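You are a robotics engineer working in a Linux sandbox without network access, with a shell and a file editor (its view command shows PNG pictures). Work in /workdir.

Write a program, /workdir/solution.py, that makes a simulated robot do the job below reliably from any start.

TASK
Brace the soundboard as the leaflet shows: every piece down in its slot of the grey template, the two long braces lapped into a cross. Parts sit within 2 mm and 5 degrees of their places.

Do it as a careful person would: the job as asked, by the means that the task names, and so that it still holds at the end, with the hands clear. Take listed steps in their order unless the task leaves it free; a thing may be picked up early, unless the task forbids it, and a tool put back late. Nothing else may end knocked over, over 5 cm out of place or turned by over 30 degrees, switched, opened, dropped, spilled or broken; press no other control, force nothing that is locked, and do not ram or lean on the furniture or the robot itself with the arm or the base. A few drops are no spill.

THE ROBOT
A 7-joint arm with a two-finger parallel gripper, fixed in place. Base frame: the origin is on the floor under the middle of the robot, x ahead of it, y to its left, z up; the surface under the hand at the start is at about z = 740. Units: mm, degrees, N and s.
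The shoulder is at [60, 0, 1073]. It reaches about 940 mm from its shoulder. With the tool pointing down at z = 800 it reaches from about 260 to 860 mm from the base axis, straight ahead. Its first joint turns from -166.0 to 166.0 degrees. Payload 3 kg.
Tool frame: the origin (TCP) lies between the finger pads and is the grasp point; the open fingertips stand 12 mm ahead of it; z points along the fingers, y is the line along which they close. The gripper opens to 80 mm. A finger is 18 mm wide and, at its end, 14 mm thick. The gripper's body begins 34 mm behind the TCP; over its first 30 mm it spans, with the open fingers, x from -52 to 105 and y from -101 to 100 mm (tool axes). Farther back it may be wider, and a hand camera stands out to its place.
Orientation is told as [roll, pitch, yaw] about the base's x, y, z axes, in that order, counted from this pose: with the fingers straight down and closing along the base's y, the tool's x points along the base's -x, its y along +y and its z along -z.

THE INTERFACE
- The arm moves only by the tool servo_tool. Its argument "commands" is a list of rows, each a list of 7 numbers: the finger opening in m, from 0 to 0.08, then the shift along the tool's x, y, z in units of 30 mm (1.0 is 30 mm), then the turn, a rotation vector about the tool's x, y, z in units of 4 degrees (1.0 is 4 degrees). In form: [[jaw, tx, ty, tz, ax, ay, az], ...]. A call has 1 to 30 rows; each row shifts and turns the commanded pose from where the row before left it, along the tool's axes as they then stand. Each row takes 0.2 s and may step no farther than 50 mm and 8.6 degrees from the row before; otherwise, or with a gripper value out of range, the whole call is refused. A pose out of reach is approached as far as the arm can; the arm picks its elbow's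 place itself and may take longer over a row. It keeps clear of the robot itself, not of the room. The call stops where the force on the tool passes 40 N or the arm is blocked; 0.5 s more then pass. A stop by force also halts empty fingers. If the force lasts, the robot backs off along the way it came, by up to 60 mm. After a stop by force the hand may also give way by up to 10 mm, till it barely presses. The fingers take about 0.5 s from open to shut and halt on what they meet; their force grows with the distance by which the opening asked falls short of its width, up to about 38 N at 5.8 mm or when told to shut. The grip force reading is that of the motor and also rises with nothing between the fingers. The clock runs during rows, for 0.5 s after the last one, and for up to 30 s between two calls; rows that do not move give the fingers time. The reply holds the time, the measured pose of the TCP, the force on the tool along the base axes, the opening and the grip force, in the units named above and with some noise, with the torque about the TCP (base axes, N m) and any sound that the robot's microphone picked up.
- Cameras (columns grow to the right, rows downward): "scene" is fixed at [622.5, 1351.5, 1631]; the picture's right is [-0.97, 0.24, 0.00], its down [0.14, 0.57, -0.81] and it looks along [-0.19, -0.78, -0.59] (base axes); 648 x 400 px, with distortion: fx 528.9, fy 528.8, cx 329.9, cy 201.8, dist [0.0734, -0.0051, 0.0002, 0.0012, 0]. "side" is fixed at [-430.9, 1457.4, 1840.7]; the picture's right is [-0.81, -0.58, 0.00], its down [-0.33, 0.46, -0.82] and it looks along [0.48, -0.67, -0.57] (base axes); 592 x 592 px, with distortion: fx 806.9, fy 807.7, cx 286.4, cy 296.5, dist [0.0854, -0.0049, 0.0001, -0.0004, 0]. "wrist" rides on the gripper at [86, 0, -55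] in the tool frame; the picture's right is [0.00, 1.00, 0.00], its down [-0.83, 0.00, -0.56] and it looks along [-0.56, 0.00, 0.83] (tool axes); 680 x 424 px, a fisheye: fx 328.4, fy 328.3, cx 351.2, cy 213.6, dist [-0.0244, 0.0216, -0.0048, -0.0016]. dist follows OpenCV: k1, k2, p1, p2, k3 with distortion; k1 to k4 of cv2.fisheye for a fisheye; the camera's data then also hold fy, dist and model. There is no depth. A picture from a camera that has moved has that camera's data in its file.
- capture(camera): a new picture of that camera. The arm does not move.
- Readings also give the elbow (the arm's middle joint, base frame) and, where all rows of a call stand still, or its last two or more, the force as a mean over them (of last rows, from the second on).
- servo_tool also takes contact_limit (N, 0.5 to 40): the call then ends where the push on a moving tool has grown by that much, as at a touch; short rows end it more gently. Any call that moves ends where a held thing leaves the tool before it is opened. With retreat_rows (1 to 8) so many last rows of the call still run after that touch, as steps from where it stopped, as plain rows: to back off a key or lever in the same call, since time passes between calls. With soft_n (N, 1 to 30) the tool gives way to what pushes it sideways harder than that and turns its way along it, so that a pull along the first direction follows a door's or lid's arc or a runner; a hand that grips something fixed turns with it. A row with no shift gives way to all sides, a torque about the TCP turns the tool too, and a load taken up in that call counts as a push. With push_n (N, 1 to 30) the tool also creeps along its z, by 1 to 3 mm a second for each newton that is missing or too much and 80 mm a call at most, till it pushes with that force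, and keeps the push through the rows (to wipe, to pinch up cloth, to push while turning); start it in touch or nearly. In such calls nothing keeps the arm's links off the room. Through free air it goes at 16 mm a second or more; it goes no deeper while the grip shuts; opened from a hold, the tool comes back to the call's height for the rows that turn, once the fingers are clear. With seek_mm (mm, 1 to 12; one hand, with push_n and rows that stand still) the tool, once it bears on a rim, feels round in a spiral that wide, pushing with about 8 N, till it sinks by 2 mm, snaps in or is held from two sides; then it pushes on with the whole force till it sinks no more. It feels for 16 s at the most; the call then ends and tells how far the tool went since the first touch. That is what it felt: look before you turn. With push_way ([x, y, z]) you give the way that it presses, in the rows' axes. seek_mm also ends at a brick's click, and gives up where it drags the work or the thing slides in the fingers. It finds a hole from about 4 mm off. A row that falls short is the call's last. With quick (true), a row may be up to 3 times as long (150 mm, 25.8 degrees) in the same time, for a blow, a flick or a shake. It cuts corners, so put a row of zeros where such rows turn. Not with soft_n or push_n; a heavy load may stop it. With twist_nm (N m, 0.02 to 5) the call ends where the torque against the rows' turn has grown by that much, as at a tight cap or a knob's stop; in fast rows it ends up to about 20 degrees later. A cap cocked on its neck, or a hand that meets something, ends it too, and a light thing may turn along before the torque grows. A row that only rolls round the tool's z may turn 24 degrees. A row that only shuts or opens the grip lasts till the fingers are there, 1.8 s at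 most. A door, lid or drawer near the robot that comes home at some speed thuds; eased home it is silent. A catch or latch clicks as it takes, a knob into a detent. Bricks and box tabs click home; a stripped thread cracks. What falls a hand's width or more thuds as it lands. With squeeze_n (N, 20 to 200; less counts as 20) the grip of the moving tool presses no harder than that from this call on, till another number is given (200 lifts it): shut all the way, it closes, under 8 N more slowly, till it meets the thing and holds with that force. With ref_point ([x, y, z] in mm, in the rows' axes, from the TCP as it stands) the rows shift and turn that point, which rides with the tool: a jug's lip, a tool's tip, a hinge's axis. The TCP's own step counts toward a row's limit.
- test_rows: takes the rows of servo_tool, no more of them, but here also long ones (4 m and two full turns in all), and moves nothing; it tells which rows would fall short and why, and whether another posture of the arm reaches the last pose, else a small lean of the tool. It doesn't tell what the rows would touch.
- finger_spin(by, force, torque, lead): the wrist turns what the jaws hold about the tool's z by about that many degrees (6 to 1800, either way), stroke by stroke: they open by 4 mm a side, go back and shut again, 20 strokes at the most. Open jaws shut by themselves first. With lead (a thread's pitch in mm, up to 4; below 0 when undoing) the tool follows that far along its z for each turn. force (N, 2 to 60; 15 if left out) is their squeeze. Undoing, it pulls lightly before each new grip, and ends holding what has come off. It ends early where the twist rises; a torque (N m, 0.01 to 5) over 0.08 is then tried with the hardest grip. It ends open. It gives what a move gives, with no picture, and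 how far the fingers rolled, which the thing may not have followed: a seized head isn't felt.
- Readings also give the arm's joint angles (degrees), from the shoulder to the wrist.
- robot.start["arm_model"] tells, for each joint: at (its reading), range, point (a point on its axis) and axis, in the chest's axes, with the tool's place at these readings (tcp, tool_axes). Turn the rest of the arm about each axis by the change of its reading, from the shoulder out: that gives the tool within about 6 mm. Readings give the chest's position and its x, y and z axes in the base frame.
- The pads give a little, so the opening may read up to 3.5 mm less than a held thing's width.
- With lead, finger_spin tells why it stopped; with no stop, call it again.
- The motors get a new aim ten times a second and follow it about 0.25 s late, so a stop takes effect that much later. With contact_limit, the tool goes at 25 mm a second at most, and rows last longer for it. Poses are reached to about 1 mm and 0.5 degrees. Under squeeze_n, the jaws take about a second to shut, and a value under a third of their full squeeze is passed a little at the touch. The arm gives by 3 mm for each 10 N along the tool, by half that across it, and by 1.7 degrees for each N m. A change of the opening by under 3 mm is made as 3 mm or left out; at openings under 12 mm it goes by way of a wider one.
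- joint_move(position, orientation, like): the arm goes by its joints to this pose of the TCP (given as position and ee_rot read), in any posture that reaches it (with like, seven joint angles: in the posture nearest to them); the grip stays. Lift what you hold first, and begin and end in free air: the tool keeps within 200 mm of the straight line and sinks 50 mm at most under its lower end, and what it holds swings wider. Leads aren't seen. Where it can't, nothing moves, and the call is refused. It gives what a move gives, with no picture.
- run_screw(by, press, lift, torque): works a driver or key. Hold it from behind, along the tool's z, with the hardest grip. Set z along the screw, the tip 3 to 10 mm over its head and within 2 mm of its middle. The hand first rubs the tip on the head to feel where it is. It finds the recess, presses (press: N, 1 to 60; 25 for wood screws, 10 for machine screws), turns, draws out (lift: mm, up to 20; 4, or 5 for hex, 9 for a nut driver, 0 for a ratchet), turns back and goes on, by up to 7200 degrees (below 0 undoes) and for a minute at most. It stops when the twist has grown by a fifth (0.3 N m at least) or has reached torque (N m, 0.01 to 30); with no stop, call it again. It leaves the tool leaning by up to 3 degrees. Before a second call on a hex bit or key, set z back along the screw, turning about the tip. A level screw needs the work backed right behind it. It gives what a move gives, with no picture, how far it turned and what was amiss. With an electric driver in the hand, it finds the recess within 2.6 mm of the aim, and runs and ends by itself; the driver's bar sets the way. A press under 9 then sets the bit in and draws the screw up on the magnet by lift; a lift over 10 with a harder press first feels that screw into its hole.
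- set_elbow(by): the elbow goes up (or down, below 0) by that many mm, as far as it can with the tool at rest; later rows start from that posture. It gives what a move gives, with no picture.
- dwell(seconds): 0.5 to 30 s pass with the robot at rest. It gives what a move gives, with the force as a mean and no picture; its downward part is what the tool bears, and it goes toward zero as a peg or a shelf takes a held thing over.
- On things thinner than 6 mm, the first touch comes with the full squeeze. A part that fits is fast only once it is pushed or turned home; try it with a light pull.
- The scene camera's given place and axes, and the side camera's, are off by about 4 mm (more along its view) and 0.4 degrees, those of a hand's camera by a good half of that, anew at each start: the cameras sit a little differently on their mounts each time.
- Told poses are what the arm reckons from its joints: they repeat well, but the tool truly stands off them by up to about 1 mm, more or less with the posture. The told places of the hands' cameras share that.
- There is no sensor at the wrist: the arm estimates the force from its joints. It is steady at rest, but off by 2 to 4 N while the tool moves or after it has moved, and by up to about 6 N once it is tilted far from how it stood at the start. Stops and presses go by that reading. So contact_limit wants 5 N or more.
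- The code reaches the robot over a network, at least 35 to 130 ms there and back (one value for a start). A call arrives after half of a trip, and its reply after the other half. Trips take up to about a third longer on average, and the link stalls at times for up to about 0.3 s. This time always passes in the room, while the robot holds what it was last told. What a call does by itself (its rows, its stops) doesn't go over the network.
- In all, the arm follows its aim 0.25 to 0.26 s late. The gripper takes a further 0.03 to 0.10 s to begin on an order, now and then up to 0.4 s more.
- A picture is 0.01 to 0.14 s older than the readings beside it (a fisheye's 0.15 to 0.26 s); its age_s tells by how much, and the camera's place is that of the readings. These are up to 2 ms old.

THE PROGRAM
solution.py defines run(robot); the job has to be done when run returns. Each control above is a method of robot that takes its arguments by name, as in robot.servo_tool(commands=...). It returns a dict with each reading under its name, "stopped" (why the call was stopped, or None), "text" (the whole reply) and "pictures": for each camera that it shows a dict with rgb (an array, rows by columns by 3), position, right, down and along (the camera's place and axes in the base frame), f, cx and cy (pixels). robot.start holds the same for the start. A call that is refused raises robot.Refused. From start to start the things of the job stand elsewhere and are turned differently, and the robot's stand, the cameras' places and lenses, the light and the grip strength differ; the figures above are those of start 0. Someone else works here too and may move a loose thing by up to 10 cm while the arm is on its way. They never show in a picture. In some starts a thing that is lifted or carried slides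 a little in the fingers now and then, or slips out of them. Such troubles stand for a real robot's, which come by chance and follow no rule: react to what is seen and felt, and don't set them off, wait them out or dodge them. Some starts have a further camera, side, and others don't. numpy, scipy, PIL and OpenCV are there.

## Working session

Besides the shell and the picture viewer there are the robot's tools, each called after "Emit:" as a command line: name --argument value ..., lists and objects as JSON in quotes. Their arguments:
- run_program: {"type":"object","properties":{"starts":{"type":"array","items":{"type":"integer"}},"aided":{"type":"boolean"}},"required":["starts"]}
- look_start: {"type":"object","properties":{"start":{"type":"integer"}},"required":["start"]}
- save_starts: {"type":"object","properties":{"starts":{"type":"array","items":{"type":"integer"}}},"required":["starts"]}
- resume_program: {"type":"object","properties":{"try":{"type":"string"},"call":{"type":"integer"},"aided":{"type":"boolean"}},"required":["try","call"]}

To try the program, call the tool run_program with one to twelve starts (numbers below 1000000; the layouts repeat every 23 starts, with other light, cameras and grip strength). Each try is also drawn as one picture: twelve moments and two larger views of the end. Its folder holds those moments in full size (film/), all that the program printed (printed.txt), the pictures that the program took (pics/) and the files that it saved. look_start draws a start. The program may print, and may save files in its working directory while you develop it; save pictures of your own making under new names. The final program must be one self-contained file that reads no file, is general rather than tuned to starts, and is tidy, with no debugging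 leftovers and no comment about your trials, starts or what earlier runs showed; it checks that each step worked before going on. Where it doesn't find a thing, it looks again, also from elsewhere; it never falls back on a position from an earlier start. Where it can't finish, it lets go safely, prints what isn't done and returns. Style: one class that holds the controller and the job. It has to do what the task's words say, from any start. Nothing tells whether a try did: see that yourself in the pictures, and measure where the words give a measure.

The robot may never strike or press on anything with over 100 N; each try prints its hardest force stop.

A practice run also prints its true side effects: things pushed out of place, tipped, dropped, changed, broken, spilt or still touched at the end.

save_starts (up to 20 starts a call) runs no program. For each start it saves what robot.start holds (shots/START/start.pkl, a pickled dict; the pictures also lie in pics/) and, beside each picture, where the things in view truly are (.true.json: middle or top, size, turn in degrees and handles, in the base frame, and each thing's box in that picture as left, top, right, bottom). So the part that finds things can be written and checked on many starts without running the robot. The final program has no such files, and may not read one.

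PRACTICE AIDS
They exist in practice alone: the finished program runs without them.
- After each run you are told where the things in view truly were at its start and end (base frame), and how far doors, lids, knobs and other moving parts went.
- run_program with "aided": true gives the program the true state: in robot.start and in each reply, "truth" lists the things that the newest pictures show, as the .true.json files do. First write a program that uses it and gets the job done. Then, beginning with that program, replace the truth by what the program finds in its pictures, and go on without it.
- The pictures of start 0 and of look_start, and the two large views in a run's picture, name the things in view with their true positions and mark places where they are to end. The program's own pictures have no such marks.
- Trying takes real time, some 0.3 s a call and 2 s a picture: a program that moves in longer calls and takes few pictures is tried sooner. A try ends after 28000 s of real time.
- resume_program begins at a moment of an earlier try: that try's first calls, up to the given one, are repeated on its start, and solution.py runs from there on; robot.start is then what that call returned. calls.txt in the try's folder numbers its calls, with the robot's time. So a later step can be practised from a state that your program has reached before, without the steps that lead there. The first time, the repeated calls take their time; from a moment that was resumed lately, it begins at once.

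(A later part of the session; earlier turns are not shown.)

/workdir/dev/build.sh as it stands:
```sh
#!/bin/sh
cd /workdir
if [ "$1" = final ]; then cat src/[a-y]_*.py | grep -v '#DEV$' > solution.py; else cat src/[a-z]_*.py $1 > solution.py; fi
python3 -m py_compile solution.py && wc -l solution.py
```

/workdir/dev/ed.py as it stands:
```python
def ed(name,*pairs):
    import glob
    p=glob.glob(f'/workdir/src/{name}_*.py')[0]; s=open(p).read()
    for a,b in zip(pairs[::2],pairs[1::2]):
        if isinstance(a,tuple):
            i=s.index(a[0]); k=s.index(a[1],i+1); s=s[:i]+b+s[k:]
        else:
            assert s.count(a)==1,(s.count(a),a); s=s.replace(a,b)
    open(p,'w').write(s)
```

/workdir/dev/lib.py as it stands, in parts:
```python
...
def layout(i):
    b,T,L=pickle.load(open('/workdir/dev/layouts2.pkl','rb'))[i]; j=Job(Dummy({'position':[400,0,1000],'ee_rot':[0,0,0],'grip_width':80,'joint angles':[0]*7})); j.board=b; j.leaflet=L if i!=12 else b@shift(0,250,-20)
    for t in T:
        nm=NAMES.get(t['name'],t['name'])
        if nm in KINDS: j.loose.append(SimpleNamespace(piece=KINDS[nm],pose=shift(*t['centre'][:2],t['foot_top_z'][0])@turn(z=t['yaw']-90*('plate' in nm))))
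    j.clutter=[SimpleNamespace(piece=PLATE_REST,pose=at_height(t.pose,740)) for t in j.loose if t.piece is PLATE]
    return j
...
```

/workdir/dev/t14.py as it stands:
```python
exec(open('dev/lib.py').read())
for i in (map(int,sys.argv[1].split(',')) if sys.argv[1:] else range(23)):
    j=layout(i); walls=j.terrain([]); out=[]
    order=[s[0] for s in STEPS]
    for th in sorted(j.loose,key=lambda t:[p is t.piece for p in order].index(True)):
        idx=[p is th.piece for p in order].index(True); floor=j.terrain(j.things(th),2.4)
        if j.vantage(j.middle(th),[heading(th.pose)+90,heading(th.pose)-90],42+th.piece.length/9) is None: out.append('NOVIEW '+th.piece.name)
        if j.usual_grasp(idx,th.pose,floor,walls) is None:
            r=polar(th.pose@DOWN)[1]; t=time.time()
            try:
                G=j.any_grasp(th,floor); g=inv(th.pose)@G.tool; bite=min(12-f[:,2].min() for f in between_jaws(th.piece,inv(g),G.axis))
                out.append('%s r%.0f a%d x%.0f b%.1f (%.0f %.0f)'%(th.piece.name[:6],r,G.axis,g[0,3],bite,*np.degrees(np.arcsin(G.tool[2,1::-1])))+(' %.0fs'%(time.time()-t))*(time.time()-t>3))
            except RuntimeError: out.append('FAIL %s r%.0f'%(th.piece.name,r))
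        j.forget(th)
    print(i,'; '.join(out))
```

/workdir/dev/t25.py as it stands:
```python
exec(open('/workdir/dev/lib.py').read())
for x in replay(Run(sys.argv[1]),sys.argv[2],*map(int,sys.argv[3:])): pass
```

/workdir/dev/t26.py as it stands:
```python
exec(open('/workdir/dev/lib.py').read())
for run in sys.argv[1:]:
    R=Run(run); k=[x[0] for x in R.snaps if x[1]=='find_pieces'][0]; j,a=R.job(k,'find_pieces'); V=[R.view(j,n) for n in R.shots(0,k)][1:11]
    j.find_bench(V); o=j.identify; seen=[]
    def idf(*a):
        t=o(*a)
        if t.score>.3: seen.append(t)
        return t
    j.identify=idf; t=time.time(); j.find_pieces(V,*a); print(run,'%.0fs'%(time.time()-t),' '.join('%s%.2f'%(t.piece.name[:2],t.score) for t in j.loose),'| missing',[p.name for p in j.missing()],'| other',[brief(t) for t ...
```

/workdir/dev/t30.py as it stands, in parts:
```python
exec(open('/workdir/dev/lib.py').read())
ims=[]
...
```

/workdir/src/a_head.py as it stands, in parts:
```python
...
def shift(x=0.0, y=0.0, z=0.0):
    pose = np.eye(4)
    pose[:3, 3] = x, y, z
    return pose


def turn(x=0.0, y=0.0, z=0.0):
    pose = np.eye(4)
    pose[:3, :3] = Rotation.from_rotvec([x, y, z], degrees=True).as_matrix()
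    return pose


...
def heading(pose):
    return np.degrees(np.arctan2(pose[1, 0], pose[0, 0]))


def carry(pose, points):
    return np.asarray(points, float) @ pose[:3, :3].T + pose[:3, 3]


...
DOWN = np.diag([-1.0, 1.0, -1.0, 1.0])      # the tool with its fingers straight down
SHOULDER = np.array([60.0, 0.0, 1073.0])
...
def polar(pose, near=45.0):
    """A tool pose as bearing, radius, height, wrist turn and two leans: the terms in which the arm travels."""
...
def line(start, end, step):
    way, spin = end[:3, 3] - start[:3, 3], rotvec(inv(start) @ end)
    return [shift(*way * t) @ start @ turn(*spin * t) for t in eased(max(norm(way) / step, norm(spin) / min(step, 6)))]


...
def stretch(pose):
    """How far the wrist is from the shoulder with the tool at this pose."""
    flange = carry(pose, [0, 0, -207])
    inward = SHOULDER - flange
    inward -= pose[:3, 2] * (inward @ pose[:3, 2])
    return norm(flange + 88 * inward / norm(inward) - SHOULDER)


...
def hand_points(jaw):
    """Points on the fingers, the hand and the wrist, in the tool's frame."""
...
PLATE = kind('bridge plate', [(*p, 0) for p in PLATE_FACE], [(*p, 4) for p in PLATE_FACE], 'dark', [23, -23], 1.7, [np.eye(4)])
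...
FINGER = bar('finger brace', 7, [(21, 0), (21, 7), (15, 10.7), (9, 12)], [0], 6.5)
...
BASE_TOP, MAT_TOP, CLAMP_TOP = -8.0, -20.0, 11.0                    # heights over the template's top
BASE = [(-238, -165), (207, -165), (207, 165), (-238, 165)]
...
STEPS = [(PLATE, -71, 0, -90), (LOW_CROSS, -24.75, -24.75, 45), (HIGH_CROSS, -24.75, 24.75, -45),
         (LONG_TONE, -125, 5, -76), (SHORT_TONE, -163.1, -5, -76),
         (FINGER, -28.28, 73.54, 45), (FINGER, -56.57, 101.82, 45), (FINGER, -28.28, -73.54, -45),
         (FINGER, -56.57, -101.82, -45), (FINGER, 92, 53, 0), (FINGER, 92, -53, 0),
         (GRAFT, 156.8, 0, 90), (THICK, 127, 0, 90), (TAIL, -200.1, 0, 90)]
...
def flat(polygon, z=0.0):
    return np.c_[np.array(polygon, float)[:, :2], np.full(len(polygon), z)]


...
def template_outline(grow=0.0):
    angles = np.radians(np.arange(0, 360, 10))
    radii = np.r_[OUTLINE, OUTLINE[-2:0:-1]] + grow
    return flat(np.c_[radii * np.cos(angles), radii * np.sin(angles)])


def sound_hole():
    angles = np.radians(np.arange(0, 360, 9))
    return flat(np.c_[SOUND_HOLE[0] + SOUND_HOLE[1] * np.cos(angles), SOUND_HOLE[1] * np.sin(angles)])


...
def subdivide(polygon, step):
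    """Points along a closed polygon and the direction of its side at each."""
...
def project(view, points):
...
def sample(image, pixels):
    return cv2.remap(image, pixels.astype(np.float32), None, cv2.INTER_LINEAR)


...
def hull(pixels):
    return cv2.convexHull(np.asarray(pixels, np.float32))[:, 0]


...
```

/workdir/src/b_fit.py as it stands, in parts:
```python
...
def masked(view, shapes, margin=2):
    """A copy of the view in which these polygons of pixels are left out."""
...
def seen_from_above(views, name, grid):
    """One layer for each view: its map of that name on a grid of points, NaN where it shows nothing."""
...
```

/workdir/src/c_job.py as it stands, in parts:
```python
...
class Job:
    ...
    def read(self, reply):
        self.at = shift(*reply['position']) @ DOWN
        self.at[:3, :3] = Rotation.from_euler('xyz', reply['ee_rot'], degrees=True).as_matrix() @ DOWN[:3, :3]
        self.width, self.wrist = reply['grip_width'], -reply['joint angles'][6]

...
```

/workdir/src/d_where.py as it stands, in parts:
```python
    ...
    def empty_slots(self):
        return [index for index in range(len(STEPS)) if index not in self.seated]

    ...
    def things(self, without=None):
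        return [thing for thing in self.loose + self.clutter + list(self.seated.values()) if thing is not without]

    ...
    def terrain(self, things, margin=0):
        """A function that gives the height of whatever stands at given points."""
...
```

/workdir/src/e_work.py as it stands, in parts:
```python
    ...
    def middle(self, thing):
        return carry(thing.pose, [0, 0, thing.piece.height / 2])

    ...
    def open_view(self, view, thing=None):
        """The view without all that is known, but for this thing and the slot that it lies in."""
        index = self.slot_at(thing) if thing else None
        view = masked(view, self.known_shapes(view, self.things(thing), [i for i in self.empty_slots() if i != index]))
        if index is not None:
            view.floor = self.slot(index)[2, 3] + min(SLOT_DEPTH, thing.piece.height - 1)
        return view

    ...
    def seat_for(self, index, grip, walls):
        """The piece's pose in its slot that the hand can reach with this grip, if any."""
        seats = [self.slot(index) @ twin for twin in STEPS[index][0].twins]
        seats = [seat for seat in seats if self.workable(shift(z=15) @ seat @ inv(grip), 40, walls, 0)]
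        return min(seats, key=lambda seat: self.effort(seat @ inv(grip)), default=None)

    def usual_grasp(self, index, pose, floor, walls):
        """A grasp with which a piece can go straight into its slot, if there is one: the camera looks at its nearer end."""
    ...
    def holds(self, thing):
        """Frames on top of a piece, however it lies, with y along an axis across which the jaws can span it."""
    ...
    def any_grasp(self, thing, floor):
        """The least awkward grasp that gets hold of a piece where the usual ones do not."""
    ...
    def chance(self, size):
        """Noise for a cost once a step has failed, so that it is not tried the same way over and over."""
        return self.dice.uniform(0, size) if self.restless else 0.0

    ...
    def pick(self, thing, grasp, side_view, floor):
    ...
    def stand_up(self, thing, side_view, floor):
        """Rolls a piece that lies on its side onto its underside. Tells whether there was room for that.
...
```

View /workdir/view/a.png

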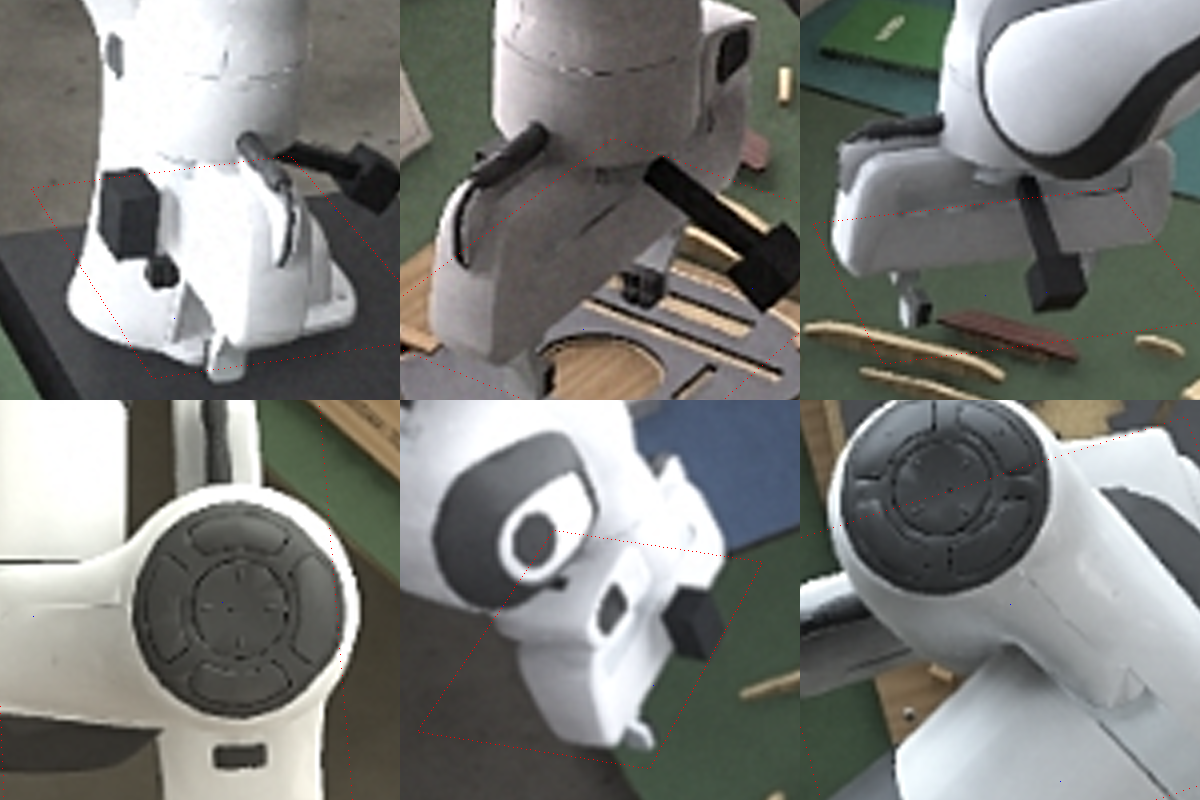

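```bash
cd /workdir/dev; python3 - <<'E'
from ed import ed
ed('a', """    body = subdivide(flat([(-52, -101), (105, -101), (105, 101), (-52, 101)]), 8)[0]
    wrist = [carry(turn(z=angle), (75, 0, z)) for angle in range(0, 360, 30) for z in (-160, -220, -280)]
    return np.vstack([fingers, body - [0, 0, 34], body / 2 - [0, 0, 34], body[::3] - [0, 0, 110], wrist])
""", """    half = [(-52, 26), (-35, 26), (-35, 103), (35, 103), (35, 24), (105, 24)]
    body = subdivide(flat(half + [(x, -y) for x, y in half[::-1]]), 7)[0]
    wrist = [carry(turn(z=angle), (75, 0, z)) for angle in range(0, 360, 30) for z in (-160, -220, -280)]
    return np.vstack([fingers, body - [0, 0, 34], body[::2] / 2 - [0, 0, 34], body[::3] - [0, 0, 110], wrist])
""")
ed('e', """            places = np.arange(0, 7 if along else 46 if piece is PLATE else half - 4, 5)
""", """            places = np.arange(0, 9, 4) if along else np.arange(0, 46 if piece is PLATE else half - 4, 5)
""")
E
cd ..; time python3 dev/t14.py
```

```text
0 
1 finger r800 a1 x0 b9.6 (-3 0); finger r794 a1 x10 b10.8 (0 0)
2 bottom r711 a1 x110 b10.1 (0 0); finger r345 a0 x0 b5.8 (0 0)
3 short  r801 a1 x15 b12.8 (0 0); finger r355 a1 x-2 b2.9 (15 -10)
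4 thick  r687 a1 x75 b13.6 (0 0); tail b r726 a1 x10 b21.8 (0 0)
5 bridge r861 a1 x41 b4.0 (0 -30); long t r724 a1 x-25 b12.8 (0 0); short  r815 a1 x-6 b12.7 (0 15); neck g r854 a1 x-45 b4.6 (-3 -25)
6 bridge r833 a1 x29 b6.4 (0 -20); thick  r871 a1 x-60 b13.6 (0 -15)
7 finger r332 a0 x0 b5.8 (0 0); finger r688 a0 x-0 b5.8 (0 0)
8 short  r857 a1 x0 b4.4 (21 0)
9 finger r553 a0 x0 b5.8 (0 0); tail b r713 a0 x0 b28.8 (0 0)
10 
11 
12 long t r802 a1 x-20 b12.6 (0 -5); neck g r825 a1 x-36 b6.6 (0 -5)
13 short  r838 a1 x20 b6.8 (15 0); finger r806 a1 x-1 b10.8 (0 -10); finger r814 a1 x1 b10.8 (0 -10)
14 bridge r881 a1 x41 b4.0 (0 -30); long t r633 a1 x-70 b7.9 (0 0)
15 bridge r857 a1 x38 b3.6 (-12 -20); top-no r464 a1 x10 b3.7 (-3 0); finger r379 a1 x-5 b10.8 (0 0); FAIL finger brace r719; neck g r804 a1 x-0 b5.0 (3 0)
16 finger r805 a1 x5 b10.3 (0 5); finger r793 a1 x0 b9.6 (-3 0); neck g r804 a1 x10 b5.0 (-3 0)
17 
18 bottom r553 a1 x10 b3.7 (3 0); finger r575 a0 x0 b5.8 (0 0)
19 bridge r861 a1 x39 b3.5 (-12 -25); thick  r760 a1 x65 b14.7 (0 0); tail b r792 a1 x11 b20.8 (0 -5)
20 long t r672 a1 x15 b12.8 (0 0); short  r833 a1 x-11 b9.0 (-9 -10); finger r797 a1 x0 b9.6 (-3 0)
21 
22 finger r334 a1 x-15 b10.8 (0 0); finger r347 a1 x0 b10.8 (0 0); thick  r800 a1 x-25 b15.8 (0 0)
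real	0m15.325s
user	0m15.406s
sys	0m0.080s
```

```bash
cd /workdir; cat > dev/t31.py <<'E'
exec(open('dev/lib.py').read())
j=layout(15)
for t in j.loose:
    print(t.piece.name, (inv(j.leaflet)@t.pose)[:2,3], heading(inv(j.leaflet)@t.pose), polar(t.pose@DOWN)[:2])
th=[t for t in j.loose if t.piece is FINGER and abs(polar(t.pose@DOWN)[1]-719)<2][0]
print('robot in leaflet frame',carry(inv(j.leaflet),SHOULDER))
order=[s[0] for s in STEPS]
j.loose=[t for t in j.loose if [p is t.piece for p in order].index(True)>=5]
floor=j.terrain(j.things(th),2.4)
for hold in j.holds(th):
    if hold.axis: continue
    for flip in (0,180):
      for pitch in range(-30,31,10):
        tool=hold.frame@turn(z=flip)@turn(0,pitch)@shift(z=12)@DOWN@shift(z=5); body=hand_points(47.5); P=carry(tool,body); c=P[:,2]-floor(P)
        print(np.round((inv(th.pose)@hold.frame)[1,3]),flip,pitch,'clear %.1f'%c.min(),body[c.argmin()],'stretch %.0f'%stretch(tool), carry(inv(j.leaflet),P[c.argmin()]))
    break
E
python3 dev/t31.py
```

```text
bottom-notched cross brace [ 187.91 -237.53] 81.99999999999999 [  1.96 644.38]
bridge plate [ 374.25 -127.23] -69.00000000000001 [ -1.14 857.17]
finger brace [-480.44 -256.72] 73.99999999999999 [ 74.11 463.73]
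finger brace [-389.04  -34.16] 96.99999999999999 [ 58.31 651.06]
finger brace [  -2.25 -422.71] 37.999999999999986 [  1.06 379.06]
finger brace [-256.15   41.61] 117.0 [ 46.8  718.78]
finger brace [ 288.8  -396.28] 33.99999999999999 [-14.91 637.46]
finger brace [ 359.48 -389.17] 167.0 [-16.92 704.49]
neck graft [ 424.78 -296.63] -63.000000000000014 [-12.79 803.95]
long tone bar [-359.91 -104.24] 89.0 [ 56.59 577.45]
short tone bar [-468.95 -163.25] 151.0 [ 68.84 545.79]
tail block [-436.23 -313.68] -136.0 [ 71.8  393.71]
thick cross bar [ 244.01 -256.34] 96.99999999999999 [ -2.46 674.62]
top-notched cross brace [-320.1  -214.06] 86.0 [ 53.5  464.01]
robot in leaflet frame [-283.69 -676.64  333.  ]
0.0 0 -30 clear -7.0 [105.  20. -34.] stretch 605 [-364.52    8.84   -6.99]
0.0 0 -20 clear -50.3 [-52.   -14.86 -34.  ] stretch 613 [-218.36   44.19   66.31]
0.0 0 -10 clear -99.6 [-52.     7.43 -34.  ] stretch 625 [-220.24   68.25   59.41]
0.0 0 0 clear -139.8 [-52.    22.29 -34.  ] stretch 640 [-219.93   85.07   51.  ]
0.0 0 10 clear -159.3 [-47.75  26.   -34.  ] stretch 658 [-219.71   89.36   42.09]
0.0 0 20 clear -170.7 [-52.    22.29 -34.  ] stretch 679 [-210.23   90.02   30.74]
0.0 0 30 clear -181.9 [-52.    22.29 -34.  ] stretch 702 [-207.87   91.22   19.51]
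0.0 180 -30 clear -249.0 [101.5 -24.  -34. ] stretch 702 [-170.46  112.21   -5.24]
0.0 180 -20 clear -231.2 [105. -20. -34.] stretch 679 [-164.82  110.59   12.62]
0.0 180 -10 clear -211.0 [101.5 -24.  -34. ] stretch 658 [-171.64  111.61   32.75]
0.0 180 0 clear -182.2 [105. -20. -34.] stretch 640 [-171.67  107.1    51.  ]
0.0 180 10 clear -165.2 [101.5 -24.  -34. ] stretch 625 [-184.32  105.14   68.  ]
0.0 180 20 clear -139.4 [101.5 -24.  -34. ] stretch 613 [-194.56   99.93   83.24]
0.0 180 30 clear -112.1 [ 87.5 -24.  -34. ] stretch 605 [-217.79   88.09   89.26]
```

```bash
cd /workdir; sed -i 's/^    break$//; s/for flip in (0,180):/for flip in (0,):/; s/range(-30,31,10)/range(-25,-9,5)/; s/^for t in j.loose:/for t in []:/' dev/t31.py; python3 dev/t31.py; cat dev/layouts2.py
```

```text
robot in leaflet frame [-283.69 -676.64  333.  ]
0.0 0 -25 clear -26.3 [-52.   -22.29 -34.  ] stretch 609 [-219.48   35.28   69.13]
0.0 0 -20 clear -50.3 [-52.   -14.86 -34.  ] stretch 613 [-218.36   44.19   66.31]
0.0 0 -15 clear -85.3 [-52.   0. -34.] stretch 619 [-220.85   59.6    63.06]
0.0 0 -10 clear -99.6 [-52.     7.43 -34.  ] stretch 625 [-220.24   68.25   59.41]
-4.0 0 -25 clear -47.5 [-52.   -14.86 -34.  ] stretch 611 [-219.29   43.72   69.13]
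-4.0 0 -20 clear -71.5 [-52.   0. -34.] stretch 615 [-221.54   59.24   66.31]
-4.0 0 -15 clear -95.9 [-52.     7.43 -34.  ] stretch 621 [-220.66   68.03   63.06]
-4.0 0 -10 clear -120.8 [-52.    14.86 -34.  ] stretch 627 [-220.04   76.68   59.41]
-8.0 0 -25 clear -58.1 [-52.    -7.43 -34.  ] stretch 612 [-219.09   52.15   69.13]
-8.0 0 -20 clear -92.7 [-52.     7.43 -34.  ] stretch 617 [-221.35   67.68   66.31]
-8.0 0 -15 clear -106.5 [-52.    14.86 -34.  ] stretch 622 [-220.47   76.47   63.06]
-8.0 0 -10 clear -131.4 [-52.    22.29 -34.  ] stretch 629 [-219.85   85.12   59.41]
4.0 0 -25 clear 1.7 [ 9.   23.75 12.  ] stretch 607 [-275.88   58.21    1.66]
4.0 0 -20 clear -50.3 [-52.   -14.86 -34.  ] stretch 612 [-221.92   42.37   66.31]
4.0 0 -15 clear -64.1 [-52.    -7.43 -34.  ] stretch 617 [-221.04   51.16   63.06]
4.0 0 -10 clear -89.0 [-52.   0. -34.] stretch 623 [-220.43   59.81   59.41]
8.0 0 -25 clear 1.4 [ 35.   -99.41 -34.  ] stretch 606 [-261.85  -72.86   32.37]
8.0 0 -20 clear -29.1 [-52.   -22.29 -34.  ] stretch 610 [-222.11   33.94   66.31]
8.0 0 -15 clear -53.5 [-52.   -14.86 -34.  ] stretch 615 [-221.23   42.73   63.06]
8.0 0 -10 clear -67.8 [-52.    -7.43 -34.  ] stretch 622 [-220.62   51.38   59.41]
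exec(open('dev/lib.py').read())
L=pickle.load(open('dev/layouts.pkl','rb')); out={}
for i in range(23):
    b,T=L[i]; R=turn(z=heading(b)+90); u,v,_=carry(inv(R),b[:3,3]); us,vs=5+50*round((u-5)/50),15+50*round((v-15)/50)
    b2=shift(*carry(R,(us,vs,760)))@turn(z=heading(b)); j=layout(i); known=j.leaflet; j.board=b2; j.leaflet=None
    views=[]
    for k in (i,i+23):
        if k<40:
            for n,p in pickle.load(open(f'shots/{k}/start.pkl','rb'))['pictures'].items():
                if n=='wrist': continue
                v_=as_view(p); j.learn_colours(v_); mat,grey,_,_=j.colours; c=np.dstack([v_.red,v_.blue])
                v_.mat=(norm(c-mat[:2],axis=2)/norm((grey-mat)[:2])<.5).astype(np.float32); views.append(v_)
    def seen_from_above(views,name,grid): return np.array([np.where(sample(v.clear,project(v,grid))>0,sample(v.mat,project(v,grid)),np.nan) for v in views])
    j.find_leaflet(views); f=lambda m:None if m is None else (np.round((inv(b2)@m)[:2,3]),round(heading(inv(b2)@m)))
    print(i,'%.1f %.1f'%(u-us,v-vs),f(known),f(j.leaflet))
    out[i]=(b2,T,known if known is not None else j.leaflet)
pickle.dump(out,open('dev/layouts2.pkl','wb'))
```

```bash
cd /workdir/dev; python3 - <<'E'
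from ed import ed
ed('d', """            for rise in np.arange(0, 1, 0.04):
                level = np.array([(-222, 139 * rise - 12), (222, 139 * rise - 12), (222, 205), (-222, 205)])
                solids.append((carry(self.leaflet, flat(level, 265 * (rise + 0.04))), 0))
""", """            for rise in np.arange(0, 1, 0.04):
                level = flat([(-210, 139 * rise), (210, 139 * rise), (210, 193), (-210, 193)], 265 * (rise + 0.04))
                solids.append((carry(self.leaflet, level), min(5 * margin, 14)))
""")
ed('e', """            body = bodies[opening] = bodies[opening] if opening in bodies else hand_points(opening)
""", """            if opening not in bodies:
                bodies[opening] = np.vstack([hand_points(opening), hand_points(opening - 6)])
            body = bodies[opening]
""")
ed('a', """    half = [(-52, 26), (-35, 26), (-35, 103), (35, 103), (35, 24), (105, 24)]
    body = subdivide(flat(half + [(x, -y) for x, y in half[::-1]]), 7)[0]
""", """    half = [(-52, 26), (-35, 26), (-35, 103), (35, 103), (35, 24), (105, 24)]
    body = subdivide(flat(half + [(x, -y) for x, y in half[::-1]]), 7)[0]
""")
E
cd ..; sed -i 's/floor=j.terrain(j.things(th),2.4)/floor=j.terrain(j.things(th),float(sys.argv[2]) if sys.argv[2:] else 2.4)/' dev/t14.py; python3 dev/t14.py 3,7,15,9,18,2; python3 dev/t14.py 3,15,18 1
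```

```text
3 short  r801 a1 x15 b12.8 (0 0); finger r355 a1 x-11 b2.4 (15 -5)
7 finger r332 a0 x0 b5.8 (0 0); finger r688 a0 x-0 b5.8 (0 0)
15 FAIL bridge plate r857; top-no r464 a1 x10 b3.7 (-3 0); finger r379 a1 x-5 b10.8 (0 0); FAIL finger brace r719; neck g r804 a1 x-0 b5.0 (3 0)
9 finger r553 a0 x0 b5.8 (0 0); tail b r713 a0 x0 b28.8 (0 0)
18 bottom r553 a1 x10 b3.7 (3 0); finger r575 a0 x0 b5.8 (0 0)
2 bottom r711 a1 x105 b11.2 (0 0); finger r345 a0 x0 b5.8 (0 0)
3 short  r801 a1 x15 b12.8 (0 0); finger r355 a1 x-20 b5.4 (0 40)
15 bridge r857 a1 x38 b3.6 (-12 -20); finger r719 a0 x0 b5.6 (0 -25); neck g r804 a1 x-0 b5.0 (3 0)
18 finger r575 a0 x0 b5.8 (0 0)
```

```bash
cd /workdir; cat > dev/t31.py <<'E'
exec(open('dev/lib.py').read())
for i in range(23):
  j=layout(i)
  for t in j.loose:
    L=inv(j.board)@t.pose; C=carry(L,t.piece.corners)[:,:2]; P=carry(L,t.piece.points)[:,:2]
    d=min(-cv2.pointPolygonTest(np.array(BASE,np.float32),tuple(map(float,p)),True) for p in P)
    o=[(min(norm(carry(t.pose,t.piece.points)[:,None,:2]-carry(u.pose,u.piece.points)[None,:,:2],axis=2).ravel()),u.piece.name) for u in j.loose if u is not t]
    if d<16 or min(o)[0]<12: print(i,t.piece.name,L[:2,3],'%.0f'%heading(L),'to base %.1f'%d,'other %.1f %s'%min(o))
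E
python3 dev/t31.py
```

```text
1 long tone bar [-270.76   27.66] -104 to base 10.0 other 31.1 tail block
1 tail block [-272.18 -102.45] -35 to base 8.9 other 31.1 long tone bar
2 finger brace [-255.92 -159.22] -84 to base 13.7 other 15.5 top-notched cross brace
3 finger brace [-119.15 -180.94] 24 to base 4.2 other 167.7 top-notched cross brace
5 long tone bar [-249.85  159.38] -95 to base 7.8 other 21.9 top-notched cross brace
7 finger brace [  82.08 -180.44] 164 to base 6.3 other 231.7 thick cross bar
9 finger brace [226.83 -29.62] -113 to base 8.4 other 22.3 bottom-notched cross brace
10 bottom-notched cross brace [240.27  52.2 ] 83 to base 12.7 other 51.1 finger brace
12 top-notched cross brace [-261.27   75.74] -95 to base 11.9 other 68.0 tail block
14 finger brace [-148.23 -190.13] -88 to base 4.0 other 145.5 top-notched cross brace
14 long tone bar [-256.42  110.39] -94 to base 11.1 other 25.5 top-notched cross brace
15 finger brace [  70.47 -189.63] 42 to base 8.0 other 153.0 bottom-notched cross brace
16 finger brace [ 120.47 -190.13] -63 to base 4.8 other 132.7 finger brace
17 long tone bar [-254.71  180.89] 3 to base 13.2 other 26.1 top-notched cross brace
18 finger brace [-253.29   72.  ] 95 to base 10.0 other 31.5 top-notched cross brace
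18 finger brace [ 233.91 -184.68] 156 to base 12.1 other 46.8 neck graft
20 finger brace [-127.43 -191.04] 104 to base 4.8 other 192.1 top-notched cross brace
22 finger brace [ -53.38 -184.48] 30 to base 5.9 other 152.4 finger brace
22 finger brace [ 132.58 -189.43] 51 to base 5.9 other 139.9 bottom-notched cross brace
```

```bash
cd /workdir/dev; python3 - <<'E'
from ed import ed
ed('d', """    def known_shapes(self, view, things, slots):
        \"\"\"The polygons in a view that show these things and slots, the leaflet and the board's pale rims.\"\"\"
        def seen(pose, polygon):
            return project(view, carry(pose, subdivide(polygon, 8)[0] if len(polygon) < 30 else polygon))

        def band(first, second):
""", """    def rims(self, view):
        \"\"\"The polygons in a view that show the bare wood round the base, the template and the sound hole.\"\"\"
        def band(first, second):
""", """        shapes = band(border + [0, 0, BASE_TOP], border + [0, 0, MAT_TOP])
        shapes += band(template_outline(-3), template_outline(9) + [0, 0, BASE_TOP])
        shapes += band(sound_hole(), sound_hole() + [0, 0, BASE_TOP])
        shapes += [hull(project""", """        return (band(border + [0, 0, BASE_TOP], border + [0, 0, MAT_TOP]) + band(sound_hole(), sound_hole() + [0, 0, BASE_TOP])
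                + band(template_outline(-3), template_outline(9) + [0, 0, BASE_TOP]))

    def known_shapes(self, view, things, slots):
        \"\"\"The polygons in a view that show these things and slots, the clamps and the leaflet.\"\"\"
        def seen(pose, polygon):
            return project(view, carry(pose, subdivide(polygon, 8)[0]))

        shapes = [hull(project""",
"""            open_views = [masked(view, self.known_shapes(view, self.things(), range(len(STEPS)))) for view in views]
            carved = np.fmin.reduce(seen_from_above(open_views, tone, grid + [0, 0, lift]))
""", """            open_views = [self.open_view(view) for view in views]
            carved = np.fmin.reduce(seen_from_above(open_views, tone, grid + [0, 0, lift])) + 0.25 * (tone == 'dark')
""")
ed('e', """        view = masked(view, self.known_shapes(view, self.things(thing), [i for i in self.empty_slots() if i != index]))
        if index is not None:
""", """        shapes = self.known_shapes(view, self.things(thing), [i for i in range(len(STEPS)) if i != index])
        view = masked(view, shapes + (self.rims(view) if index is None or thing.piece.tone == 'pale' else []))
        if index is not None:
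""")
ed('b', "pixels) > 0.4) & (sample(view.painted", "pixels) > 0.33) & (sample(view.painted")
ed('e', """        if best.cost == np.inf:
            raise RuntimeError(f'the {thing.piece.name} lies where the hand cannot take it')
        return best
""", """        return best if best.cost < np.inf else None
""", """        floor, walls = self.terrain(self.things(thing), 1 if self.chance(1) > 0.5 else 2.4), self.terrain([])
        if abs(thing.pose[2, 1]) > 0.7 and self.stand_up(thing, side_view, floor):
            return
        grasp = self.usual_grasp(index, thing.pose, floor, walls)
        self.pick(thing, grasp or self.any_grasp(thing, floor), side_view, floor)
        seat = self.seat_for(index, self.grip, walls) if grasp else None
""", """        roomy, tight, walls = self.terrain(self.things(thing), 2.4), self.terrain(self.things(thing), 1), self.terrain([])
        floor = tight if self.chance(1) > 0.5 else roomy
        if abs(thing.pose[2, 1]) > 0.7 and self.stand_up(thing, side_view, floor):
            return
        usual = self.usual_grasp(index, thing.pose, floor, walls)
        grasp = usual or self.any_grasp(thing, floor) or self.any_grasp(thing, tight)
        if grasp is None:
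            raise RuntimeError(f'the {thing.piece.name} lies where the hand cannot take it')
        self.pick(thing, grasp, side_view, floor)
        seat = self.seat_for(index, self.grip, walls) if usual else None
""", """                return min(suitable, key=lambda thing: norm((thing.pose - slot)[:2, 3]) + 2000 * (self.middle(thing)[2] < self.table + 14))
""", """                return min(suitable, key=lambda thing: norm((thing.pose - slot)[:2, 3]) + self.chance(300)
                           + 2000 * (self.middle(thing)[2] < self.table + 14))
""")
E
cd ..; python3 - <<'E'
import re
s=open('dev/t14.py').read()
s=s.replace("G=j.any_grasp(th,floor); g=","G=j.any_grasp(th,floor) or j.any_grasp(th,j.terrain(j.things(th),1)); g=").replace("except RuntimeError","except AttributeError")
open('dev/t14.py','w').write(s)
E
python3 dev/t14.py 15,3; python3 dev/t26.py 024_start49 024_start51 024_start53 024_start61 024_start65 023_start0 023_start14; python3 dev/t25.py 024_start49 check | tail -32
```

```text
15 bridge r857 a1 x38 b3.6 (-12 -20); top-no r464 a1 x10 b3.7 (-3 0); finger r379 a1 x-5 b10.8 (0 0); finger r719 a0 x0 b5.6 (0 -25); neck g r804 a1 x-0 b5.0 (3 0)
3 short  r801 a1 x15 b12.8 (0 0); finger r355 a1 x-11 b2.4 (15 -5)
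024_start49 4s ta0.86 br0.74 fi0.90 th0.90 fi0.89 fi0.88 fi0.87 lo0.87 sh0.87 bo0.83 fi0.82 fi0.82 to0.82 ne0.80 | missing [] | other ['finger brace[1009.61  331.41  739.5 ] 133.4 0.40', 'finger brace[968.59 401.79 739.42] 113.4 0.46', 'thick cross bar[425.8  939.98 739.33] 147.1 0.64']
024_start51 2s ta0.87 br0.68 fi0.96 fi0.94 sh0.94 th0.94 ne0.93 fi0.92 fi0.92 lo0.89 fi0.88 to0.87 bo0.87 fi0.84 | missing [] | other ['thick cross bar[600.57 834.89 740.16] 146.9 0.62']
024_start53 3s ta0.88 br0.70 fi0.97 th0.93 fi0.91 fi0.90 sh0.90 fi0.90 lo0.88 to0.87 fi0.87 bo0.85 ne0.84 fi0.84 | missing [] | other ['bottom-notched cross brace[421.98 867.25 740.33] -36.8 0.49']
024_start61 4s ta0.82 br0.69 ne0.90 th0.90 sh0.88 fi0.88 bo0.87 lo0.86 fi0.86 fi0.86 fi0.83 fi0.83 to0.81 fi0.78 | missing [] | other []
024_start65 3s ta0.85 br0.68 th0.92 fi0.92 fi0.91 sh0.91 to0.91 fi0.88 fi0.88 ne0.87 lo0.87 fi0.86 bo0.85 fi0.83 | missing [] | other ['finger brace[641.59 295.53 752.39] 137.8 0.45', 'top-notched cross brace[456.56 901.39 740.37] -35.9 0.57', 'finger brace[650.93 285.53 752.94] 116.4 0.33']
023_start0 5s ta0.81 br0.72 lo0.93 sh0.93 to0.91 fi0.91 fi0.88 fi0.85 th0.85 fi0.84 ne0.84 fi0.83 bo0.82 fi0.79 | missing [] | other ['bridge plate[ 786.96 -276.49  750.81] -104.4 0.43', 'long tone bar[ 800.9  -266.03  739.91] 79.4 0.30', 'thick cross bar[ 835.12   19.65 1010.48] 90.5 0.31', 'finger brace[511.41 101.01 751.97] 92.9 0.54', 'thick cross bar[821.92 610.81 740.14] 102.0 0.61', 'long tone bar[569.98  82.98 740.  ] 89.8 0.33']
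023_start14 3s ta0.86 br0.67 fi0.93 th0.92 sh0.92 fi0.92 fi0.92 lo0.92 ne0.91 fi0.89 fi0.88 bo0.87 to0.87 fi0.86 | missing [] | other ['bottom-notched cross brace[491.78 865.05 739.63] -36.7 0.53']
95    side bridge plate[366.98 417.34 756.11] -135.1 0.87
   ends [1.57 1.85] [-0.    0.08]Traceback (most recent call last):
  File "<string>", line 639, in send
AttributeError: 'Dummy' object has no attribute 'servo_tool'

During handling of the above exception, another exception occurred:

Traceback (most recent call last):
  File "/workdir/dev/t25.py", line 2, in <module>
    for x in replay(Run(sys.argv[1]),sys.argv[2],*map(int,sys.argv[3:])): pass
             ~~~~~~^^^^^^^^^^^^^^^^^^^^^^^^^^^^^^^^^^^^^^^^^^^^^^^^^^^^^
  File "<string>", line 81, in replay
  File "<string>", line 1379, in check
  File "<string>", line 1358, in rub_home
  File "<string>", line 695, in travel
  File "<string>", line 653, in move
  File "<string>", line 640, in send
AttributeError: 'Dummy' object has no attribute 'Refused'
```

```bash
cd /workdir; for r in 024_start49 024_start51 024_start53 024_start65 023_start14; do python3 dev/t25.py $r check 130 2000 2>&1 | grep side | awk '{printf "%s ", $NF}'; echo; done; grep -h 'review' runs/024_start49/trace.txt | head -14; grep -h -E 'pressed|rubbed' runs/024*/trace.txt
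```

```text
0.93 0.93 0.96 0.91 0.93 0.94 0.99 0.93 0.99 0.96 0.94 0.94 0.96 
0.96 0.94 0.91 0.98 0.97 0.97 0.84 0.91 0.96 0.93 0.91 0.97 
0.95 0.96 0.95 0.89 0.87 0.98 0.98 0.90 0.78 0.97 0.96 0.90 0.95 
0.95 0.95 0.92 0.92 0.98 0.92 0.93 0.86 0.95 0.91 0.92 0.92 0.97 
0.95 0.95 0.94 0.90 0.93 0.94 0.93 0.90 0.90 0.97 0.93 0.95 0.87 
420    review 1 [0.95 0.84]
420    review 2 [0.95 0.89]
420    review 3 [0.89 0.91]
420    review 4 [0.91 0.87]
420    review 5 [0.76 0.78]
420    review 6 [0.78 0.91]
420    review 7 [0.79 0.84]
420    review 8 [0.79 0.88]
420    review 9 [0.   0.87]
420    review 10 [0.   0.88]
420    review 11 [0. 0.]
422    review 12 [0.   0.89]
422    review 13 [0.79 0.81]
99    pressed 0.3 [2.6, 1.3, 5.6]
72    pressed -0.2 [0.3, -0.6, 3.4]
86    pressed 0.1 [-1.7, -1.9, 4.1]
86    pressed 3.1 [-6.0, 0.2, 11.2]
88    rubbed 0.1 [0.2, 0.9, 1.0]
85    pressed -0.1 [2.1, 0.2, 2.8]
```

```bash
cd /workdir/dev; python3 - <<'E'
from ed import ed
ed('e', "spiral + line(spiral[-1], pressed, 1))", "spiral + line(spiral[-1], pressed, 1), contact_limit=22)")
E
cd ..; dev/build.sh
```

```text
1542 solution.py
```

Emit:
run_program --starts '[84,72,76,77,82]' --aided true

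```text
start 84: the program ran to its end; ended at 936 s after 428 calls; force stops 0; side effects: none; picture: runs/025_start84/film.png
truly, at the start (base frame, mm): top-notched cross brace middle [336.0, 373.0, 748.0], turned 45.0 degrees; bottom-notched cross brace middle [704.0, 22.0, 748.0], turned 41.0 degrees; thick cross bar middle [734.0, -29.0, 748.0], turned 56.0 degrees; long tone bar middle [378.0, 482.0, 747.0], turned 48.0 degrees; short tone bar middle [258.0, 509.0, 747.0], turned 110.0 degrees; finger brace middle [187.0, 446.0, 746.0], turned 33.0 degrees; finger brace middle [552.0, 523.0, 746.0], turned 76.0 degrees; finger brace middle [402.0, 554.0, 746.0], turned 56.0 degrees; finger brace middle [439.0, 7.0, 746.0], turned -3.0 degrees; finger brace middle [676.0, -164.0, 746.0], turned -7.0 degrees; finger brace middle [734.0, -206.0, 746.0], turned 126.0 degrees; flat neck graft middle [843.0, -179.0, 744.0], turned -104.0 degrees; tail block middle [183.0, 374.0, 755.0], turned -177.0 degrees; dark bridge plate middle [917.0, -18.0, 753.0], turned -20.0 degrees; bracing leaflet middle [781.0, 397.0, 873.0], turned -41.0 degrees
truly, at the end (base frame, mm): top-notched cross brace middle [488.0, 191.0, 763.0], turned 0.0 degrees; bottom-notched cross brace middle [524.0, 226.0, 763.0], turned -90.0 degrees; thick cross bar middle [613.0, 101.0, 763.0], turned 45.0 degrees; long tone bar middle [438.0, 283.0, 762.0], turned 59.0 degrees; short tone bar middle [404.0, 302.0, 762.0], turned 59.0 degrees; finger brace middle [411.0, 159.0, 761.0], turned -91.0 degrees; finger brace middle [555.0, 303.0, 761.0], turned 0.0 degrees; finger brace middle [556.0, 263.0, 761.0], turned 0.0 degrees; finger brace middle [451.0, 159.0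, 761.0], turned -90.0 degrees; finger brace middle [626.0, 163.0, 761.0], turned -45.0 degrees; finger brace middle [551.0, 88.0, 761.0], turned 135.0 degrees; flat neck graft middle [634.0, 80.0, 759.0], turned -135.0 degrees; tail block middle [382.0, 333.0, 770.0], turned -135.0 degrees; dark bridge plate middle [473.0, 241.0, 757.0], turned -45.0 degrees; bracing leaflet middle [781.0, 397.0, 873.0], turned -41.0 degrees; wooden rest middle [917.0, -18.0, 745.0], turned 68.0 degrees
calls 428 cpu 25 seated 14

start 72: the program ran to its end; ended at 961 s after 477 calls; force stops 0; side effects: none; picture: runs/025_start72/film.png
truly, at the start (base frame, mm): top-notched cross brace middle [264.0, 610.0, 748.0], turned 49.0 degrees; bottom-notched cross brace middle [612.0, 155.0, 748.0], turned 46.0 degrees; thick cross bar middle [728.0, 213.0, 748.0], turned -126.0 degrees; long tone bar middle [297.0, 690.0, 747.0], turned 44.0 degrees; short tone bar middle [102.0, 800.0, 747.0], turned -85.0 degrees; finger brace middle [234.0, 671.0, 746.0], turned -121.0 degrees; finger brace middle [176.0, 675.0, 746.0], turned 94.0 degrees; finger brace middle [205.0, 324.0, 746.0], turned -21.0 degrees; finger brace middle [689.0, -5.0, 746.0], turned -135.0 degrees; finger brace middle [746.0, 323.0, 746.0], turned 59.0 degrees; finger brace middle [573.0, 47.0, 746.0], turned 27.0 degrees; flat neck graft middle [638.0, -42.0, 744.0], turned -61.0 degrees; tail block middle [272.0, 761.0, 755.0], turned 162.0 degrees; dark bridge plate middle [728.0, 116.0, 753.0], turned -40.0 degrees
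truly, at the end (base frame, mm): top-notched cross brace middle [382.0, 368.0, 763.0], turned 0.0 degrees; bottom-notched cross brace middle [417.0, 403.0, 763.0], turned -90.0 degrees; thick cross bar middle [507.0, 278.0, 763.0], turned -135.0 degrees; long tone bar middle [332.0, 459.0, 762.0], turned 59.0 degrees; short tone bar middle [298.0, 479.0, 762.0], turned -121.0 degrees; finger brace middle [449.0, 440.0, 761.0], turned -180.0 degrees; finger brace middle [305.0, 335.0, 761.0], turned 90.0 degrees; finger brace middle [345.0, 336.0, 761.0], turned -90.0 degrees; finger brace middle [445.0, 265.0, 761.0], turned -45.0 degrees; finger brace middle [449.0, 480.0, 761.0], turned -180.0 degrees; finger brace middle [520.0, 340.0, 761.0], turned 135.0 degrees; flat neck graft middle [528.0, 257.0, 759.0], turned 45.0 degrees; tail block middle [276.0, 510.0, 770.0], turned -135.0 degrees; dark bridge plate middle [367.0, 418.0, 757.0], turned -45.0 degrees; wooden rest middle [728.0, 116.0, 745.0], turned 50.0 degrees; bracing leaflet middle [646.0, 623.0, 873.0], turned -45.0 degrees
calls 477 cpu 30 seated 14

start 76: the program ran to its end; ended at 835 s after 399 calls; force stops 0; side effects: none; picture: runs/025_start76/film.png
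truly, at the start (base frame, mm): top-notched cross brace middle [123.0, 659.0, 748.0], turned -151.0 degrees; bottom-notched cross brace middle [883.0, -6.0, 748.0], turned -153.0 degrees; thick cross bar middle [678.0, 83.0, 748.0], turned 56.0 degrees; long tone bar middle [281.0, 570.0, 747.0], turned 45.0 degrees; short tone bar middle [243.0, 493.0, 747.0], turned 45.0 degrees; finger brace middle [81.0, 458.0, 746.0], turned 87.0 degrees; finger brace middle [370.0, 682.0, 746.0], turned -15.0 degrees; finger brace middle [301.0, 727.0, 746.0], turned -17.0 degrees; finger brace middle [383.0, 76.0, 746.0], turned 119.0 degrees; finger brace middle [656.0, 343.0, 746.0], turned 150.0 degrees; finger brace middle [787.0, 202.0, 746.0], turned 76.0 degrees; flat neck graft middle [669.0, -55.0, 744.0], turned 71.0 degrees; tail block middle [133.0, 509.0, 755.0], turned 2.0 degrees; dark bridge plate middle [852.0, 89.0, 753.0], turned -45.0 degrees
truly, at the end (base frame, mm): top-notched cross brace middle [417.0, 262.0, 763.0], turned 0.0 degrees; bottom-notched cross brace middle [453.0, 297.0, 763.0], turned -90.0 degrees; thick cross bar middle [542.0, 172.0, 763.0], turned 45.0 degrees; long tone bar middle [368.0, 353.0, 762.0], turned 59.0 degrees; short tone bar middle [333.0, 373.0, 762.0], turned 59.0 degrees; finger brace middle [341.0, 229.0, 761.0], turned 90.0 degrees; finger brace middle [484.0, 374.0, 761.0], turned 0.0 degrees; finger brace middle [480.0, 159.0, 761.0], turned -45.0 degrees; finger brace middle [381.0, 230.0, 761.0], turned -90.0 degrees; finger brace middle [555.0, 235.0, 761.0], turned 135.0 degrees; finger brace middle [484.0, 333.0, 761.0], turned 0.0 degrees; flat neck graft middle [563.0, 150.0, 759.0], turned -135.0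 degrees; tail block middle [311.0, 403.0, 770.0], turned 45.0 degrees; dark bridge plate middle [402.0, 312.0, 757.0], turned -45.0 degrees
calls 399 cpu 24 seated 14

start 77: the program ran to its end; ended at 987 s after 497 calls; force stops 0; side effects: none; picture: runs/025_start77/film.png
truly, at the start (base frame, mm): top-notched cross brace middle [682.0, 358.0, 748.0], turned -157.0 degrees; bottom-notched cross brace middle [342.0, -387.0, 748.0], turned -87.0 degrees; thick cross bar middle [514.0, -307.0, 748.0], turned 164.0 degrees; long tone bar middle [396.0, 511.0, 747.0], turned -8.0 degrees; short tone bar middle [756.0, 500.0, 747.0], turned 125.0 degrees; finger brace middle [502.0, 358.0, 746.0], turned 82.0 degrees; finger brace middle [436.0, 435.0, 746.0], turned 118.0 degrees; finger brace middle [349.0, 346.0, 746.0], turned -100.0 degrees; finger brace middle [501.0, -484.0, 746.0], turned 175.0 degrees; finger brace middle [696.0, -412.0, 746.0], turned 54.0 degrees; finger brace middle [419.0, -398.0, 746.0], turned -152.0 degrees; flat neck graft middle [658.0, -232.0, 744.0], turned 165.0 degrees; tail block middle [427.0, 319.0, 755.0], turned -63.0 degrees; dark bridge plate middle [586.0, -400.0, 753.0], turned -75.0 degrees; bracing leaflet middle [848.0, -74.0, 873.0], turned -90.0 degrees
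truly, at the end (base frame, mm): top-notched cross brace middle [480.0, 40.0, 763.0], turned -45.0 degrees; bottom-notched cross brace middle [530.0, 40.0, 763.0], turned -135.0 degrees; thick cross bar middle [504.0, -112.0, 763.0], turned -180.0 degrees; long tone bar middle [509.0, 140.0, 762.0], turned 14.0 degrees; short tone bar middle [500.0, 178.0, 762.0], turned -166.0 degrees; finger brace middle [579.0, 43.0, 761.0], turned -45.0 degrees; finger brace middle [431.0, 43.0, 761.0], turned 45.0 degrees; finger brace middle [607.0, 72.0, 761.0], turned 135.0 degrees; finger brace middle [452.0, -77.0, 761.0], turned -90.0 degrees; finger brace middle [558.0, -77.0, 761.0], turned 90.0 degrees; finger brace middle [403.0, 71.0, 761.0], turned -134.0 degrees; flat neck graft middle [505.0, -142.0, 759.0], turned 180.0 degrees; tail block middle [504.0, 215.0, 770.0], turned 0.0 degrees; dark bridge plate middle [505.0, 86.0, 757.0], turned -90.0 degrees; wooden rest middle [586.0, -402.0, 745.0], turned 16.0 degrees; bracing leaflet middle [848.0, -74.0, 873.0], turned -90.0 degrees
calls 497 cpu 25 seated 14

start 82: the program ran to its end; ended at 1097 s after 507 calls; force stops 0; side effects: none; picture: runs/025_start82/film.png
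truly, at the start (base frame, mm): top-notched cross brace middle [150.0, 550.0, 748.0], turned 48.0 degrees; bottom-notched cross brace middle [515.0, 195.0, 748.0], turned 48.0 degrees; thick cross bar middle [581.0, 198.0, 748.0], turned 50.0 degrees; long tone bar middle [236.0, 746.0, 747.0], turned 48.0 degrees; short tone bar middle [174.0, 830.0, 747.0], turned -24.0 degrees; finger brace middle [122.0, 804.0, 746.0], turned 138.0 degrees; finger brace middle [117.0, 627.0, 746.0], turned -66.0 degrees; finger brace middle [97.0, 706.0, 746.0], turned -176.0 degrees; finger brace middle [563.0, 6.0, 746.0], turned -139.0 degrees; finger brace middle [849.0, 202.0, 746.0], turned -150.0 degrees; finger brace middle [729.0, 68.0, 746.0], turned -102.0 degrees; flat neck graft middle [649.0, 131.0, 744.0], turned 45.0 degrees; tail block middle [24.0, 608.0, 755.0], turned 101.0 degrees; dark bridge plate middle [748.0, 239.0, 753.0], turned -28.0 degrees
truly, at the end (base frame, mm): top-notched cross brace middle [311.0, 368.0, 763.0], turned 0.0 degrees; bottom-notched cross brace middle [346.0, 403.0, 763.0], turned -90.0 degrees; thick cross bar middle [436.0, 278.0, 763.0], turned 45.0 degrees; long tone bar middle [261.0, 460.0, 762.0], turned 59.0 degrees; short tone bar middle [227.0, 479.0, 762.0], turned -121.0 degrees; finger brace middle [234.0, 336.0, 761.0], turned 89.0 degrees; finger brace middle [379.0, 439.0, 761.0], turned 0.0 degrees; finger brace middle [379.0, 480.0, 761.0], turned -180.0 degrees; finger brace middle [274.0, 335.0, 761.0], turned -90.0 degrees; finger brace middle [374.0, 265.0, 761.0], turned -45.0 degrees; finger brace middle [449.0, 340.0, 761.0], turned -45.0 degrees; flat neck graft middle [457.0, 256.0, 759.0],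 turned 45.0 degrees; tail block middle [205.0, 509.0, 770.0], turned 45.0 degrees; dark bridge plate middle [296.0, 418.0, 757.0], turned -45.0 degrees; bracing leaflet middle [635.0, 535.0, 873.0], turned -38.0 degrees; wooden rest middle [750.0, 239.0, 745.0], turned 64.0 degrees
calls 507 cpu 29 seated 14
```

```bash
cd /workdir; python3 dev/sum.py 025
```

```text
025_start72 taps 14 picks 17 : 141 any; 153 park; 177 any; 189 park; 330 gone:neck; 343 miss ['neck graft']; 362 miss ['neck graft']; 393!neck graft slipped
025_start76 taps 14 picks 16 : 161 any; 174 park; 176 any; 189 park
025_start77 taps 28 picks 16 : 131 any; 146 park; 447 NOT IN; 452 park
025_start82 taps 14 picks 20 : 95 slid; 100 park; 147 any; 156!short tone bar slipped; 266 any; 278 park; 288!F slipped; 307 standupT; 315 standupT; 325 standupT; 334 standupT; 384 any; 396 park; 430!neck graft slipped
025_start84 taps 14 picks 19 : 36 any; 36 any; 53 park; 80 any; 92 park; 173 any; 186 park; 194!fingers met something on way to F; 238 any; 250 park; 345 any; 359 park
```

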